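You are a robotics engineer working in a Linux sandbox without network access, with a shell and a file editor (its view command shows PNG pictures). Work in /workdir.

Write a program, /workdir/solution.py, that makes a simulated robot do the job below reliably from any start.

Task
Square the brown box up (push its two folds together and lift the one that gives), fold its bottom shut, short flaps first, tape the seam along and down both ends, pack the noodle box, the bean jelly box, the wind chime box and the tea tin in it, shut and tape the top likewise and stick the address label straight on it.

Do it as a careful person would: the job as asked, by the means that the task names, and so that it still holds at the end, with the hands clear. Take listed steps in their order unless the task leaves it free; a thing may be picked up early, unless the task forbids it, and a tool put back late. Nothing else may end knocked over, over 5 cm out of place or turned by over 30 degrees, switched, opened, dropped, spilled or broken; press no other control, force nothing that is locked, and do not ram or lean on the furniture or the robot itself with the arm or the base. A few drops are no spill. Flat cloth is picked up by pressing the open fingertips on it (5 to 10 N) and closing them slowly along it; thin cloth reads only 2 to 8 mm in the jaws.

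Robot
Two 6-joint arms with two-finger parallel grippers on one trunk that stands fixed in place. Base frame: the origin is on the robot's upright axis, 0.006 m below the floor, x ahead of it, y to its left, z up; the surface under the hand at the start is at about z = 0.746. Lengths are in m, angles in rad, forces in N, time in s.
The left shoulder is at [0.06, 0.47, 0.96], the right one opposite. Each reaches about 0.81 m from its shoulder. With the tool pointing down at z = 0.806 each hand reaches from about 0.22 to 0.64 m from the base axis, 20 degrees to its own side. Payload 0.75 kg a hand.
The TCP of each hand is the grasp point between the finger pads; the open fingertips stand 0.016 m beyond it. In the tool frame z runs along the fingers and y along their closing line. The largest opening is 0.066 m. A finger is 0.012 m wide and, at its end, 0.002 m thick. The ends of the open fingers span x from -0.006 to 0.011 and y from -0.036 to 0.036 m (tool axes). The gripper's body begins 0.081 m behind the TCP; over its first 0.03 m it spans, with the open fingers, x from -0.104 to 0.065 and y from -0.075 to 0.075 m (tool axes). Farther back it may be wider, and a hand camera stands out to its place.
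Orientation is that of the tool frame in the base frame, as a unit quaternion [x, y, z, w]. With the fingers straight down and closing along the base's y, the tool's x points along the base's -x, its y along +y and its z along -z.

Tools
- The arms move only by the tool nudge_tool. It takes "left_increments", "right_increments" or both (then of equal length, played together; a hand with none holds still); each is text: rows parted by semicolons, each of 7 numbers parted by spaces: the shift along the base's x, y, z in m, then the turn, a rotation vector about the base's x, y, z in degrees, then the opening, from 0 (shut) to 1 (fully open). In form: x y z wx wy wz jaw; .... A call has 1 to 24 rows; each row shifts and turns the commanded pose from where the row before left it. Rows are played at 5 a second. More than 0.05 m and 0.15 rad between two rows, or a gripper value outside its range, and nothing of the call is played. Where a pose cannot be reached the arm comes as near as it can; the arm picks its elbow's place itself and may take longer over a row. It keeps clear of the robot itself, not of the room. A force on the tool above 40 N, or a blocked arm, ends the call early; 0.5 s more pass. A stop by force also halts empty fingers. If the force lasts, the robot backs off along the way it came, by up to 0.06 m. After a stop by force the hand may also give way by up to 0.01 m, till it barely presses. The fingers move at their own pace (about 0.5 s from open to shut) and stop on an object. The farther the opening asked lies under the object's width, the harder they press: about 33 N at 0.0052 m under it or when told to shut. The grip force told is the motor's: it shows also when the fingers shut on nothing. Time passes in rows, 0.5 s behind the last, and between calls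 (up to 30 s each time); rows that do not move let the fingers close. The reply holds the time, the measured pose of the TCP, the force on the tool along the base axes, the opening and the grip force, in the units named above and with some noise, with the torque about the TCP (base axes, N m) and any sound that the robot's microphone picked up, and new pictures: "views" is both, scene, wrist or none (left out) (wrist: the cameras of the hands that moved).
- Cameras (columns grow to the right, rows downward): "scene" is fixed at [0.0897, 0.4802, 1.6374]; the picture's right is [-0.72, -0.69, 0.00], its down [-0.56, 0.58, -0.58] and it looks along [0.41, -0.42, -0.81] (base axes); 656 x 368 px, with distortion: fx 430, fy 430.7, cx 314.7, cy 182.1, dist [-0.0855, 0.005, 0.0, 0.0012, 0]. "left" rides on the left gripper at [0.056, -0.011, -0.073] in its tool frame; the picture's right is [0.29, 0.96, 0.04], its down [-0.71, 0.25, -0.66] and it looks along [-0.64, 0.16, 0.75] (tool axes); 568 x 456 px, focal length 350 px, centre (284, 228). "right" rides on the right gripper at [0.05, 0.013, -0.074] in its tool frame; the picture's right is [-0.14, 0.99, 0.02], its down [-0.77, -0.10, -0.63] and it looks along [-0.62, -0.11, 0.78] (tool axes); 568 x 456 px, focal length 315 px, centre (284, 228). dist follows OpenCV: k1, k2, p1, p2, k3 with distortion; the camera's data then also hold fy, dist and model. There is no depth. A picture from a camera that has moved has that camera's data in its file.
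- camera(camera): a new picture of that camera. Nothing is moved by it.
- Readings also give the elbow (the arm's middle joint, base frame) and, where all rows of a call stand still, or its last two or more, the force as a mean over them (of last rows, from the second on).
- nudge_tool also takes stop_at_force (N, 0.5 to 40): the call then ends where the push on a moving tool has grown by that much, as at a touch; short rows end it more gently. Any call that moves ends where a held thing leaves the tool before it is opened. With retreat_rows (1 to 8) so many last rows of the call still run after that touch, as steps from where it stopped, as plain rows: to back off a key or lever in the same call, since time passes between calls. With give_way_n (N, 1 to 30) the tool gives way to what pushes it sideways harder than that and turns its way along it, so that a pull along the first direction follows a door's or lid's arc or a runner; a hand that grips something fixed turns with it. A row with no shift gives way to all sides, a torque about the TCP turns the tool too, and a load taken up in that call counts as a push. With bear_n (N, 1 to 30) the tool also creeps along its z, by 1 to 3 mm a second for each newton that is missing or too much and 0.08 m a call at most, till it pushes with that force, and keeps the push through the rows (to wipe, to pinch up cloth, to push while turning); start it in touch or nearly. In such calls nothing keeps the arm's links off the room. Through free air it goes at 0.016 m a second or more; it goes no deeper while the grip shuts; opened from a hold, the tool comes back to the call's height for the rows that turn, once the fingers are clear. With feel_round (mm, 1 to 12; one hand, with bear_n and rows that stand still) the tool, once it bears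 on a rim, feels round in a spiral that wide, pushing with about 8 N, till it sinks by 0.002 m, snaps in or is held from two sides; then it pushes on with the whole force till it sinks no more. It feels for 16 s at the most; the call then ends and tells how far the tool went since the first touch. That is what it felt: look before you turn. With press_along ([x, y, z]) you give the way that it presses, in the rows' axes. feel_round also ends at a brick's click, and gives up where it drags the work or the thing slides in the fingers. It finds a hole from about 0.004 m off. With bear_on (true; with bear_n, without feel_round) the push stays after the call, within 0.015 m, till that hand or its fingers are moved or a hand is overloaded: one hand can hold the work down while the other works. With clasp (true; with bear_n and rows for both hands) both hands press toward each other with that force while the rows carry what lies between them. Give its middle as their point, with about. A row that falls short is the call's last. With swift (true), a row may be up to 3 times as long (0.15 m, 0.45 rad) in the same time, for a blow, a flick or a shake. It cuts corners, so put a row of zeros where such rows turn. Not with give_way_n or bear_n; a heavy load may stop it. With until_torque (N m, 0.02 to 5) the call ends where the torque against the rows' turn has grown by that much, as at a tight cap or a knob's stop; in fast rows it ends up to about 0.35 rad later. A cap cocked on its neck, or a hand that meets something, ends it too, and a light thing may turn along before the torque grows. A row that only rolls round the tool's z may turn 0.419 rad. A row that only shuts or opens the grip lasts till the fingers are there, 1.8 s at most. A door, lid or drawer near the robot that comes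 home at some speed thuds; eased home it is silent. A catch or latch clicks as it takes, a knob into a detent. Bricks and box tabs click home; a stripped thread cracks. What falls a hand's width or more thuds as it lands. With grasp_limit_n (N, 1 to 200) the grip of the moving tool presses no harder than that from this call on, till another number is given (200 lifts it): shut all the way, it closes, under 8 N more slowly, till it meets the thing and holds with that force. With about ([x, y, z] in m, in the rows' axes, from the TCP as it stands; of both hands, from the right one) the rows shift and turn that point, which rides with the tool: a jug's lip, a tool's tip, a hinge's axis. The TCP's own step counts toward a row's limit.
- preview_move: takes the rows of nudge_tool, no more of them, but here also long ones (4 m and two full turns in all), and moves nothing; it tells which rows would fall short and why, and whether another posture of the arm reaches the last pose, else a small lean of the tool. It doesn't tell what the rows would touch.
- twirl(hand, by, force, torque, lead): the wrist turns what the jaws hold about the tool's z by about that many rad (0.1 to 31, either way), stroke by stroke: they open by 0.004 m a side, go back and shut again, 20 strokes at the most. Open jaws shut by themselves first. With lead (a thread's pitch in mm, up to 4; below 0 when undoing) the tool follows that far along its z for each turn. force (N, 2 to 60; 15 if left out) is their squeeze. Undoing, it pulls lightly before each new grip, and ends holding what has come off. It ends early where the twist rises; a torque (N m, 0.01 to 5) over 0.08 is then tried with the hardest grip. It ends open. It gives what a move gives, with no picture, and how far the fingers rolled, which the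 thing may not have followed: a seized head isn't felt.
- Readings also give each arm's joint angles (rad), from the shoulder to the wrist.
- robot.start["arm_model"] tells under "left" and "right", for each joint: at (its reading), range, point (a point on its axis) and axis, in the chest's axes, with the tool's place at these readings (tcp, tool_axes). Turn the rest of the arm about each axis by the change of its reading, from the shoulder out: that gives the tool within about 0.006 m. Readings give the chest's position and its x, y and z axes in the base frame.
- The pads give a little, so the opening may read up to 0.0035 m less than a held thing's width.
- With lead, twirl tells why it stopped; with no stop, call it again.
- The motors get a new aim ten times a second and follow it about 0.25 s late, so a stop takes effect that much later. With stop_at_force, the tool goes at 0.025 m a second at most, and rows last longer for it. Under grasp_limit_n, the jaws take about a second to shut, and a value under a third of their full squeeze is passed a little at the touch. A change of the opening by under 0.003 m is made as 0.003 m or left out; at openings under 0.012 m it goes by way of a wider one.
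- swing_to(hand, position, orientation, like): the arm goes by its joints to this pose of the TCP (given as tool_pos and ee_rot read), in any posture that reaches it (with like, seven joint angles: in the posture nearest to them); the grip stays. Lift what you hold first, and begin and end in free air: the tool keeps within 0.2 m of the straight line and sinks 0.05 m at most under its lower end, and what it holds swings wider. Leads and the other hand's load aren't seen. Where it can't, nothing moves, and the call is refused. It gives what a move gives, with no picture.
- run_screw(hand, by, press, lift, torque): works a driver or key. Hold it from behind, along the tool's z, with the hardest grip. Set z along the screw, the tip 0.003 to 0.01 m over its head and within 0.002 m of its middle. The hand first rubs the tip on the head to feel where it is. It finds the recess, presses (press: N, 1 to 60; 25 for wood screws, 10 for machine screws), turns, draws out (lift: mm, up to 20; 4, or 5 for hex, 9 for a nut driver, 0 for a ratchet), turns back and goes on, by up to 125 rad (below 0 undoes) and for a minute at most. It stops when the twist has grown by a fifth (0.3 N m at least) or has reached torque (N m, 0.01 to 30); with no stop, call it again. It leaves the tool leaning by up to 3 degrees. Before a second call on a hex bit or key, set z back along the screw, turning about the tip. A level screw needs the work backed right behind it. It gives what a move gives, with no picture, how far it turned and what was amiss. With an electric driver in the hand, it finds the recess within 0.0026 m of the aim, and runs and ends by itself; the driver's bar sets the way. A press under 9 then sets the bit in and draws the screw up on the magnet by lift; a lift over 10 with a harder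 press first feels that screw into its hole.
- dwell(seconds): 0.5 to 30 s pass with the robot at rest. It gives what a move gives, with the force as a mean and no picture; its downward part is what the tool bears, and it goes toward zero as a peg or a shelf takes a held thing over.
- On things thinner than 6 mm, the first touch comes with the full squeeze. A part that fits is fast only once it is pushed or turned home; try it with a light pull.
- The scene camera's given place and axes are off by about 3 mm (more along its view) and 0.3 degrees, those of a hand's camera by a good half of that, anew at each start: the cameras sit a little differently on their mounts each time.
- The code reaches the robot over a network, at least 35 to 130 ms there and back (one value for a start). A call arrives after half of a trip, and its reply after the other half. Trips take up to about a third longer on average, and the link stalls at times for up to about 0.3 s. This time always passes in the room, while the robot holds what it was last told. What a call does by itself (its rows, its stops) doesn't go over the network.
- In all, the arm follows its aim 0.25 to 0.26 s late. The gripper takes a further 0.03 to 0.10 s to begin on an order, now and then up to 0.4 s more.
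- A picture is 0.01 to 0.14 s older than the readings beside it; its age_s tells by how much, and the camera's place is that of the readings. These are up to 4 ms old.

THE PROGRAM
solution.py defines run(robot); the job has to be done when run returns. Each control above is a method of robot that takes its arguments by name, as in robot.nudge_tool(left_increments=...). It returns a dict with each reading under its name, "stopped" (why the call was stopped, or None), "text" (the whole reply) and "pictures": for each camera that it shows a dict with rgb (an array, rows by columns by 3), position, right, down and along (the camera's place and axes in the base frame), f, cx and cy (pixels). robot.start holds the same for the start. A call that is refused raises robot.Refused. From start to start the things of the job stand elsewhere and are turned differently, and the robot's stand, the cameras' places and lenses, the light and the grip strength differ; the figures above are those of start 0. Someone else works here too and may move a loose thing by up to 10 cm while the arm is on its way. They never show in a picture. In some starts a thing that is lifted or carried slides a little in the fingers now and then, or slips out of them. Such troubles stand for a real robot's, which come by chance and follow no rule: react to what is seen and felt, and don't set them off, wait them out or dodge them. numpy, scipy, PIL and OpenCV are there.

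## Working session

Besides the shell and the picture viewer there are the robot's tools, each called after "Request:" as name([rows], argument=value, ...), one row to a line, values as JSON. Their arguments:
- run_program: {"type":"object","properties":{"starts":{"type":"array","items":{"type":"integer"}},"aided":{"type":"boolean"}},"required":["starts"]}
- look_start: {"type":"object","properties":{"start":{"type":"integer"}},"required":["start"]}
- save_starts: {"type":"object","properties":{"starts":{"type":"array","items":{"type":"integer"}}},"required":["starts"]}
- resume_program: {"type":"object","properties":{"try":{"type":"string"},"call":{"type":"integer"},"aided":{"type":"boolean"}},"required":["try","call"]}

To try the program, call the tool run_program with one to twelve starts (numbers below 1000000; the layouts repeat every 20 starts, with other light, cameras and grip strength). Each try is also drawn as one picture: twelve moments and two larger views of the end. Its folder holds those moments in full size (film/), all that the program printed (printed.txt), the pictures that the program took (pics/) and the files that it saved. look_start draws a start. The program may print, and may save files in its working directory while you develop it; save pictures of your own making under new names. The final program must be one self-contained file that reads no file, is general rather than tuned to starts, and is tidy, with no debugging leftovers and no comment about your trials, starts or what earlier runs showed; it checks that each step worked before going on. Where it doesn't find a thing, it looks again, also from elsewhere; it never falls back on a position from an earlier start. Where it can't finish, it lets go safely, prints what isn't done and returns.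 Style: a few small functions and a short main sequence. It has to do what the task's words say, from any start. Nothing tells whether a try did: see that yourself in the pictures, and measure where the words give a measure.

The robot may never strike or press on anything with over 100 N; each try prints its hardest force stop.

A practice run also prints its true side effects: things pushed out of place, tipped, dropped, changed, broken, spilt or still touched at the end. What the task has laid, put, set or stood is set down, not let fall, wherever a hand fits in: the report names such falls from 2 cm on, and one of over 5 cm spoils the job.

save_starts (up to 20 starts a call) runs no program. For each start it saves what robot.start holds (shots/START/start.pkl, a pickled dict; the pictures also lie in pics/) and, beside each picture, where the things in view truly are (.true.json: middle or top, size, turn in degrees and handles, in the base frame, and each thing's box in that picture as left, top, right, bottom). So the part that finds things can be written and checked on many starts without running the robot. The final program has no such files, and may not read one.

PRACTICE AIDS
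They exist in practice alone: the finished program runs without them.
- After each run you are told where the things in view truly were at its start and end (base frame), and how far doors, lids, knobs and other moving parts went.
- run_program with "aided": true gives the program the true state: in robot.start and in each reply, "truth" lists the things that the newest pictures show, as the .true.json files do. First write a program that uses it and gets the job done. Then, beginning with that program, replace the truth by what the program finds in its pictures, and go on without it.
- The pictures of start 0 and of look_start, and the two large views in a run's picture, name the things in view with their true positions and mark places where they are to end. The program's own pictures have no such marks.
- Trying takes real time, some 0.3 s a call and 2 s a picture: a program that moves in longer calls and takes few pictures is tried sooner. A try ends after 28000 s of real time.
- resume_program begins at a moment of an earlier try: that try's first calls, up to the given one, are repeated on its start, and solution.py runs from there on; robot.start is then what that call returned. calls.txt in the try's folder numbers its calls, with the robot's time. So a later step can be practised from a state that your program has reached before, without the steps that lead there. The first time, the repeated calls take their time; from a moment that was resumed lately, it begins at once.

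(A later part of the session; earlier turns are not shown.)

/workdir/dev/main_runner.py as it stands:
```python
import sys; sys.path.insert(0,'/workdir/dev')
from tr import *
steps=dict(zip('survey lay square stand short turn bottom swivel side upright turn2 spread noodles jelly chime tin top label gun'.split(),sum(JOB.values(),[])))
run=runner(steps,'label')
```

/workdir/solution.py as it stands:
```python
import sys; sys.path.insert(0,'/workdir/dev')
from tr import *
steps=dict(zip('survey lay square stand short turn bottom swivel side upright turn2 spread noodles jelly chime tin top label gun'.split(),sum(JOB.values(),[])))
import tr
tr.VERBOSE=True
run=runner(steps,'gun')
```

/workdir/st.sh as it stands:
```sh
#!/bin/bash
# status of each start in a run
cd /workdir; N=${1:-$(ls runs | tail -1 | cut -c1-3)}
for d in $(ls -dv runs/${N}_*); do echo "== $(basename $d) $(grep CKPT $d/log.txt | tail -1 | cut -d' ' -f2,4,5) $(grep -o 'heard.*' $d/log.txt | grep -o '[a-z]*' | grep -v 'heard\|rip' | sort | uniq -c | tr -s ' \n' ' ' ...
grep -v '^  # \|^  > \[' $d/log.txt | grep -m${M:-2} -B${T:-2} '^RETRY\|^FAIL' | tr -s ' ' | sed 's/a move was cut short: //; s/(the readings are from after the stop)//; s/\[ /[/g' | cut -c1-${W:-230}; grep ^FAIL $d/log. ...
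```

Request:
run_program(starts=[20,21,23,28,29,30], aided=true)

```text
start 20: the program ran to its end; ended at 1494 s after 769 calls; force stops 0; side effects: none; picture: runs/165_start20/film.png
truly, at the start (base frame, m): brown box middle [0.45, 0.071, 0.748], turned -92.0 degrees; noodle box middle [0.419, 0.25, 0.762], turned -91.0 degrees; brown box inside top [0.405, 0.073, 0.83], turned -92.0 degrees; bean jelly box middle [0.487, 0.33, 0.761], turned -90.0 degrees; wind chime box middle [0.454, 0.414, 0.773], turned -49.0 degrees; tea tin middle [0.324, -0.237, 0.781], turned -74.0 degrees; address label middle [0.608, 0.296, 0.821], turned -92.0 degrees; brown box back bottom flap middle [0.353, -0.086, 0.757], turned to 0.0 degrees (shut 90.0, open 0.0); brown box right bottom flap middle [0.356, -0.121, 0.751], turned to -0.0 degrees (shut 90.0, open 0.0); brown box back wall middle [0.444, -0.089, 0.757], turned to 178.0 degrees (shut 90.0, open 0.0); brown box right wall middle [0.443, -0.124, 0.751], turned to 2.0 degrees (shut 90.0, open 0.0); brown box front bottom flap middle [0.358, 0.074, 0.748], turned to 0.0 degrees (shut 90.0, open 0.0); brown box left bottom flap middle [0.364, 0.109, 0.755], turned to 0.0 degrees (shut 90.0, open 0.0); brown box back top flap middle [0.535, -0.092, 0.757], turned to 0.0 degrees (shut 90.0, open 0.0); brown box left wall middle [0.451, 0.106, 0.755], turned to 2.0 degrees (shut 90.0, open 0.0); label feeder middle [0.634, 0.295, 0.784], turned -92.0 degrees
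truly, at the end (base frame, m): brown box middle [0.469, 0.032, 0.799], turned -38.0 degrees; address label middle [0.395, -0.062, 0.851], turned -128.0 degrees; magazine bundle middle [0.534, 0.571, 0.763], turned -92.0 degrees; red tape gun middle [0.489, -0.357, 0.775], turned -12.0 degrees
truly, parts that move: brown box back bottom flap turns from 90 (shut) to 0 (open) degrees: 0 at the start, 0 to 90.3 on the way, 90 at the end; brown box right bottom flap turns from 90 (shut) to 0 (open) degrees: -0 at the start, -0 to 148 on the way, 89.7 at the end; brown box back wall turns from 90 (shut) to 0 (open) degrees: 178 at the start, 45 to 178 on the way, 87.8 at the end; brown box right wall turns from 90 (shut) to 0 (open) degrees: 2 at the start, 2 to 135 on the way, 92.2 at the end; brown box front bottom flap turns from 90 (shut) to 0 (open) degrees: 0 at the start, -0.3 to 90.3 on the way, 90 at the end; brown box left bottom flap turns from 90 (shut) to 0 (open) degrees: 0 at the start, 0 to 147.4 on the way, 89.7 at the end; brown box back top flap turns from 90 (shut) to 0 (open) degrees: 0 at the start, -86.6 to 90.5 on the way, 90.2 at the end; brown box left wall turns from 90 (shut) to 0 (open) degrees: 2 at the start, 2 to 135 on the way, 92.2 at the end

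start 21: the program ran to its end; ended at 1422 s after 751 calls; force stops 0; side effects: none; picture: runs/165_start21/film.png
truly, at the start (base frame, m): brown box middle [0.498, 0.057, 0.747], turned -86.0 degrees; noodle box middle [0.493, 0.346, 0.76], turned 167.0 degrees; brown box inside top [0.454, 0.054, 0.828], turned -86.0 degrees; bean jelly box middle [0.432, 0.219, 0.759], turned -113.0 degrees; wind chime box middle [0.355, 0.475, 0.771], turned -110.0 degrees; tea tin middle [0.43, -0.266, 0.778], turned -92.0 degrees; address label middle [0.63, 0.298, 0.82], turned -86.0 degrees; label feeder middle [0.656, 0.3, 0.782], turned -86.0 degrees; brown box left bottom flap middle [0.409, 0.086, 0.753], turned to 0.0 degrees (shut 90.0, open 0.0); brown box left wall middle [0.496, 0.092, 0.753], turned to 2.0 degrees (shut 90.0, open 0.0); brown box back bottom flap middle [0.42, -0.109, 0.756], turned to 0.0 degrees (shut 90.0, open 0.0); brown box front bottom flap middle [0.407, 0.05, 0.747], turned to 0.0 degrees (shut 90.0, open 0.0); brown box left top flap middle [0.583, 0.099, 0.753], turned to 0.0 degrees (shut 90.0, open 0.0); magazine bundle middle [0.526, 0.564, 0.763], turned -86.0 degrees; brown box front top flap middle [0.59, 0.064, 0.747], turned to 0.0 degrees (shut 90.0, open 0.0); brown box back wall middle [0.511, -0.102, 0.756], turned to 178.0 degrees (shut 90.0, open 0.0)
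truly, at the end (base frame, m): brown box middle [0.485, 0.032, 0.797], turned -38.0 degrees; address label middle [0.409, -0.063, 0.85], turned -128.0 degrees; magazine bundle middle [0.526, 0.564, 0.763], turned -86.0 degrees
truly, parts that move: brown box left bottom flap turns from 90 (shut) to 0 (open) degrees: 0 at the start, 0 to 147.8 on the way, 89.7 at the end; brown box left wall turns from 90 (shut) to 0 (open) degrees: 2 at the start, 2 to 135 on the way, 92.2 at the end; brown box back bottom flap turns from 90 (shut) to 0 (open) degrees: 0 at the start, -0.5 to 90.3 on the way, 90 at the end; brown box front bottom flap turns from 90 (shut) to 0 (open) degrees: 0 at the start, -1.6 to 90.3 on the way, 90 at the end; brown box left top flap turns from 90 (shut) to 0 (open) degrees: 0 at the start, -63.6 to 102.1 on the way, 89.9 at the end; brown box front top flap turns from 90 (shut) to 0 (open) degrees: 0 at the start, -89.9 to 90.3 on the way, 90.2 at the end; brown box back wall turns from 90 (shut) to 0 (open) degrees: 178 at the start, 45 to 178 on the way, 87.8 at the end; brown box right wall turns from 90 (shut) to 0 (open) degrees: 2 at the start, 2 to 135 on the way, 92.2 at the end

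start 23: the program ran to its end; ended at 1472 s after 756 calls; force stops 0; side effects: none; picture: runs/165_start23/film.png
truly, at the start (base frame, m): brown box middle [0.461, -0.035, 0.74], turned -94.0 degrees; noodle box middle [0.464, 0.127, 0.755], turned -101.0 degrees; brown box inside top [0.417, -0.031, 0.822], turned -94.0 degrees; bean jelly box middle [0.457, 0.249, 0.754], turned 164.0 degrees; wind chime box middle [0.372, -0.341, 0.767], turned -85.0 degrees; tea tin middle [0.586, 0.295, 0.772], turned -113.0 degrees; address label middle [0.639, 0.154, 0.814], turned -107.0 degrees; brown box front bottom flap middle [0.37, -0.028, 0.74], turned to 0.0 degrees (shut 90.0, open 0.0); brown box back bottom flap middle [0.358, -0.187, 0.75], turned to 0.0 degrees (shut 90.0, open 0.0); brown box left bottom flap middle [0.377, 0.007, 0.747], turned to 0.0 degrees (shut 90.0, open 0.0); brown box back wall middle [0.449, -0.194, 0.75], turned to 178.0 degrees (shut 90.0, open 0.0); brown box left wall middle [0.464, 0.0, 0.747], turned to 2.0 degrees (shut 90.0, open 0.0); brown box right wall middle [0.446, -0.229, 0.743], turned to 2.0 degrees (shut 90.0, open 0.0); brown box front top flap middle [0.552, -0.042, 0.74], turned to 0.0 degrees (shut 90.0, open 0.0); brown box back top flap middle [0.54, -0.201, 0.75], turned to 0.0 degrees (shut 90.0, open 0.0); brown box left top flap middle [0.551, -0.006, 0.747], turned to 0.0 degrees (shut 90.0, open 0.0)
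truly, at the end (base frame, m): brown box middle [0.486, 0.039, 0.791], turned -37.0 degrees; address label middle [0.415, -0.051, 0.844], turned -128.0 degrees
truly, parts that move: brown box front bottom flap turns from 90 (shut) to 0 (open) degrees: 0 at the start, 0 to 90.3 on the way, 90 at the end; brown box back bottom flap turns from 90 (shut) to 0 (open) degrees: 0 at the start, -0.4 to 90.3 on the way, 90 at the end; brown box left bottom flap turns from 90 (shut) to 0 (open) degrees: 0 at the start, 0 to 147.7 on the way, 89.7 at the end; brown box back wall turns from 90 (shut) to 0 (open) degrees: 178 at the start, 45 to 178 on the way, 87.9 at the end; brown box left wall turns from 90 (shut) to 0 (open) degrees: 2 at the start, 2 to 135 on the way, 92.1 at the end; brown box right wall turns from 90 (shut) to 0 (open) degrees: 2 at the start, 2 to 135 on the way, 92.1 at the end; brown box front top flap turns from 90 (shut) to 0 (open) degrees: 0 at the start, -93.6 to 90.3 on the way, 90.2 at the end; brown box back top flap turns from 90 (shut) to 0 (open) degrees: 0 at the start, -88.5 to 90.5 on the way, 90.2 at the end

start 28: the program ran to its end; ended at 1357 s after 695 calls; force stops 0; side effects: none; picture: runs/165_start28/film.png
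truly, at the start (base frame, m): brown box middle [0.462, 0.032, 0.743], turned -98.0 degrees; noodle box middle [0.468, 0.23, 0.758], turned -99.0 degrees; brown box inside top [0.418, 0.038, 0.825], turned -98.0 degrees; bean jelly box middle [0.416, 0.362, 0.757], turned -86.0 degrees; wind chime box middle [0.558, 0.337, 0.769], turned -15.0 degrees; tea tin middle [0.514, -0.303, 0.775], turned -113.0 degrees; address label middle [0.653, 0.292, 0.816], turned -93.0 degrees; brown box back bottom flap middle [0.35, -0.114, 0.752], turned to 0.0 degrees (shut 90.0, open 0.0); brown box back wall middle [0.44, -0.127, 0.752], turned to 178.0 degrees (shut 90.0, open 0.0); brown box front bottom flap middle [0.372, 0.044, 0.743], turned to 0.0 degrees (shut 90.0, open 0.0); brown box left bottom flap middle [0.381, 0.079, 0.75], turned to 0.0 degrees (shut 90.0, open 0.0); brown box left wall middle [0.467, 0.066, 0.75], turned to 2.0 degrees (shut 90.0, open 0.0); brown box back top flap middle [0.53, -0.14, 0.752], turned to 0.0 degrees (shut 90.0, open 0.0); brown box front top flap middle [0.553, 0.019, 0.743], turned to 0.0 degrees (shut 90.0, open 0.0); brown box left top flap middle [0.554, 0.054, 0.75], turned to 0.0 degrees (shut 90.0, open 0.0); label feeder middle [0.679, 0.291, 0.779], turned -93.0 degrees
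truly, at the end (base frame, m): brown box middle [0.493, 0.036, 0.794], turned -38.0 degrees; address label middle [0.424, -0.049, 0.846], turned -129.0 degrees; magazine bundle middle [0.576, 0.551, 0.758], turned -91.0 degrees
truly, parts that move: brown box back bottom flap turns from 90 (shut) to 0 (open) degrees: 0 at the start, -0.5 to 90.3 on the way, 90 at the end; brown box back wall turns from 90 (shut) to 0 (open) degrees: 178 at the start, 45 to 178 on the way, 87.9 at the end; brown box front bottom flap turns from 90 (shut) to 0 (open) degrees: 0 at the start, -1.2 to 90.3 on the way, 90 at the end; brown box left bottom flap turns from 90 (shut) to 0 (open) degrees: 0 at the start, 0 to 147.8 on the way, 89.7 at the end; brown box left wall turns from 90 (shut) to 0 (open) degrees: 2 at the start, 2 to 135 on the way, 92.1 at the end; brown box back top flap turns from 90 (shut) to 0 (open) degrees: 0 at the start, -88.9 to 90.5 on the way, 90.2 at the end; brown box front top flap turns from 90 (shut) to 0 (open) degrees: 0 at the start, -90.2 to 90.3 on the way, 90.2 at the end; brown box left top flap turns from 90 (shut) to 0 (open) degrees: 0 at the start, -63.9 to 105.1 on the way, 89.9 at the end

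start 29: the program ran to its end; ended at 1491 s after 761 calls; force stops 0; side effects: none; picture: runs/165_start29/film.png
truly, at the start (base frame, m): brown box middle [0.471, 0.068, 0.745], turned -103.0 degrees; noodle box middle [0.432, 0.241, 0.76], turned -92.0 degrees; brown box inside top [0.428, 0.077, 0.827], turned -103.0 degrees; wind chime box middle [0.464, 0.392, 0.771], turned -46.0 degrees; tea tin middle [0.458, -0.26, 0.777], turned -97.0 degrees; address label middle [0.591, 0.338, 0.819], turned -82.0 degrees; brown box back bottom flap middle [0.347, -0.068, 0.755], turned to 0.0 degrees (shut 90.0, open 0.0); brown box right bottom flap middle [0.343, -0.103, 0.748], turned to -0.0 degrees (shut 90.0, open 0.0); brown box back wall middle [0.436, -0.088, 0.755], turned to 178.0 degrees (shut 90.0, open 0.0); brown box right wall middle [0.428, -0.123, 0.748], turned to 2.0 degrees (shut 90.0, open 0.0); brown box front bottom flap middle [0.382, 0.088, 0.745], turned to 0.0 degrees (shut 90.0, open 0.0); brown box left bottom flap middle [0.394, 0.121, 0.752], turned to 0.0 degrees (shut 90.0, open 0.0); brown box left wall middle [0.479, 0.102, 0.752], turned to 2.0 degrees (shut 90.0, open 0.0); brown box back top flap middle [0.525, -0.109, 0.755], turned to 0.0 degrees (shut 90.0, open 0.0); brown box front top flap middle [0.56, 0.047, 0.745], turned to 0.0 degrees (shut 90.0, open 0.0); label feeder middle [0.616, 0.341, 0.781], turned -82.0 degrees
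truly, at the end (base frame, m): brown box middle [0.49, 0.04, 0.796], turned -37.0 degrees; address label middle [0.419, -0.049, 0.849], turned -128.0 degrees; magazine bundle middle [0.505, 0.567, 0.762], turned -78.0 degrees
truly, parts that move: brown box back bottom flap turns from 90 (shut) to 0 (open) degrees: 0 at the start, -0.2 to 90.3 on the way, 90 at the end; brown box right bottom flap turns from 90 (shut) to 0 (open) degrees: -0 at the start, -0.1 to 144.2 on the way, 89.7 at the end; brown box back wall turns from 90 (shut) to 0 (open) degrees: 178 at the start, 45 to 178 on the way, 87.8 at the end; brown box right wall turns from 90 (shut) to 0 (open) degrees: 2 at the start, 2 to 135 on the way, 92.2 at the end; brown box front bottom flap turns from 90 (shut) to 0 (open) degrees: 0 at the start, -1.8 to 90.3 on the way, 90 at the end; brown box left bottom flap turns from 90 (shut) to 0 (open) degrees: 0 at the start, 0 to 142.2 on the way, 89.7 at the end; brown box left wall turns from 90 (shut) to 0 (open) degrees: 2 at the start, 2 to 135 on the way, 92.2 at the end; brown box back top flap turns from 90 (shut) to 0 (open) degrees: 0 at the start, -86 to 90.5 on the way, 90.2 at the end

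start 30: the program ran to its end; ended at 1338 s after 667 calls; force stops 0; side effects: none; picture: runs/165_start30/film.png
truly, at the start (base frame, m): brown box middle [0.423, -0.005, 0.751], turned -84.0 degrees; noodle box middle [0.492, 0.222, 0.766], turned -108.0 degrees; brown box inside top [0.379, -0.01, 0.833], turned -84.0 degrees; bean jelly box middle [0.552, 0.315, 0.765], turned 160.0 degrees; wind chime box middle [0.426, 0.322, 0.777], turned 64.0 degrees; tea tin middle [0.332, -0.329, 0.785], turned -91.0 degrees; address label middle [0.654, 0.238, 0.825], turned -100.0 degrees; brown box front bottom flap middle [0.332, -0.014, 0.751], turned to 0.0 degrees (shut 90.0, open 0.0); brown box left bottom flap middle [0.332, 0.021, 0.758], turned to 0.0 degrees (shut 90.0, open 0.0); brown box back bottom flap middle [0.348, -0.173, 0.761], turned to 0.0 degrees (shut 90.0, open 0.0); brown box left wall middle [0.419, 0.03, 0.758], turned to 2.0 degrees (shut 90.0, open 0.0); brown box back wall middle [0.439, -0.164, 0.761], turned to 178.0 degrees (shut 90.0, open 0.0); brown box front top flap middle [0.514, 0.004, 0.751], turned to 0.0 degrees (shut 90.0, open 0.0); brown box left top flap middle [0.506, 0.039, 0.758], turned to 0.0 degrees (shut 90.0, open 0.0); brown box back top flap middle [0.53, -0.155, 0.761], turned to 0.0 degrees (shut 90.0, open 0.0); red tape gun middle [0.447, -0.401, 0.779], turned 8.0 degrees
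truly, at the end (base frame, m): brown box middle [0.477, 0.034, 0.802], turned -37.0 degrees; address label middle [0.406, -0.056, 0.855], turned -127.0 degrees; red tape gun middle [0.46, -0.389, 0.779], turned 24.0 degrees; magazine bundle middle [0.594, 0.502, 0.768], turned -95.0 degrees
truly, parts that move: brown box front bottom flap turns from 90 (shut) to 0 (open) degrees: 0 at the start, 0 to 90.3 on the way, 90 at the end; brown box left bottom flap turns from 90 (shut) to 0 (open) degrees: 0 at the start, 0 to 147.6 on the way, 89.7 at the end; brown box back bottom flap turns from 90 (shut) to 0 (open) degrees: 0 at the start, -0.2 to 90.3 on the way, 90 at the end; brown box left wall turns from 90 (shut) to 0 (open) degrees: 2 at the start, 2 to 135 on the way, 92.1 at the end; brown box back wall turns from 90 (shut) to 0 (open) degrees: 178 at the start, 45 to 178 on the way, 87.9 at the end; brown box front top flap turns from 90 (shut) to 0 (open) degrees: 0 at the start, -92.3 to 90.3 on the way, 90.1 at the end; brown box left top flap turns from 90 (shut) to 0 (open) degrees: 0 at the start, -64.3 to 105 on the way, 89.9 at the end; brown box back top flap turns from 90 (shut) to 0 (open) degrees: 0 at the start, -86.1 to 90.5 on the way, 90.2 at the end
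```

```bash
cd /workdir; T=3 M=2 ./st.sh
```

```text
== 165_start20 gun 760 t=1475  1 commanded 1 hand 1 held 1 in 1 is 1 left 1 measured 1 now 1 one 1 pose 1 right 1 row 2 snap 1 stopped 4 the 1 thing 1 thud 1 tool  !4
== 165_start21 gun 743 t=1409  2 snap  !3
== 165_start23 gun 748 t=1458  2 snap  !1
== 165_start28 gun 687 t=1343  2 snap  !1
== 165_start29 gun 753 t=1478  2 snap  !1
== 165_start30 gun 659 t=1324  2 snap  !1
```

```bash
cd /workdir && ls && cat build.sh && cat mk.sh && wc -l src/*.py && diff -r src old/src_164 && echo same
```

```text
build.sh
ckpt
dev
dry.sh
last.sh
lg.sh
logs.sh
mk.sh
old
pics
runs
shots
show.sh
solution.py
src
st.sh
start0
tl.sh
tmp
#!/bin/bash
# the real, self-contained program
cd /workdir; cat src/*.py | grep -v '^ *print(\("\|np\)' > solution.py; python3 -c "import ast;ast.parse(open('solution.py').read())"; wc -l solution.py
#!/bin/bash
# mk.sh LASTSTEP 'extra python' : writes solution.py
cd /workdir; { head -n -1 dev/main_runner.py; echo "import tr"; echo "$2"; echo "run=runner(steps,'${1:-gun}')"; } > solution.py
   179 src/a_geom.py
   380 src/b_arm.py
   272 src/c_view.py
   139 src/d_things.py
   241 src/e_bench.py
   256 src/f_hands.py
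   451 src/g_box.py
   178 src/h_tape.py
    86 src/i_label.py
    73 src/j_main.py
  2255 total
same
```

```bash
cd /workdir; cat lg.sh; cat st.sh
```

```text
f () 
{ 
    tr -s ' ' < runs/$1/log.txt | sed 's/\[ /[/g' | awk '/# [0-9]* heard/{sub(/.*heard: /,""); h=h" "$0; next} {print $0 (h?" <"h">":""); h=""}' | grep -v '^ # ' | cut -c1-${W:-170}
}
f $1
#!/bin/bash
# status of each start in a run
cd /workdir; N=${1:-$(ls runs | tail -1 | cut -c1-3)}
for d in $(ls -dv runs/${N}_*); do echo "== $(basename $d) $(grep CKPT $d/log.txt | tail -1 | cut -d' ' -f2,4,5) $(grep -o 'heard.*' $d/log.txt | grep -o '[a-z]*' | grep -v 'heard\|rip' | sort | uniq -c | tr -s ' \n' ' ') !$(grep -c '^  !' $d/log.txt)"
grep -v '^  # \|^  > \[' $d/log.txt | grep -m${M:-2} -B${T:-2} '^RETRY\|^FAIL' | tr -s ' ' | sed 's/a move was cut short: //; s/(the readings are from after the stop)//; s/\[ /[/g' | cut -c1-${W:-230}; grep ^FAIL $d/log.txt | cut -c1-100; done
```

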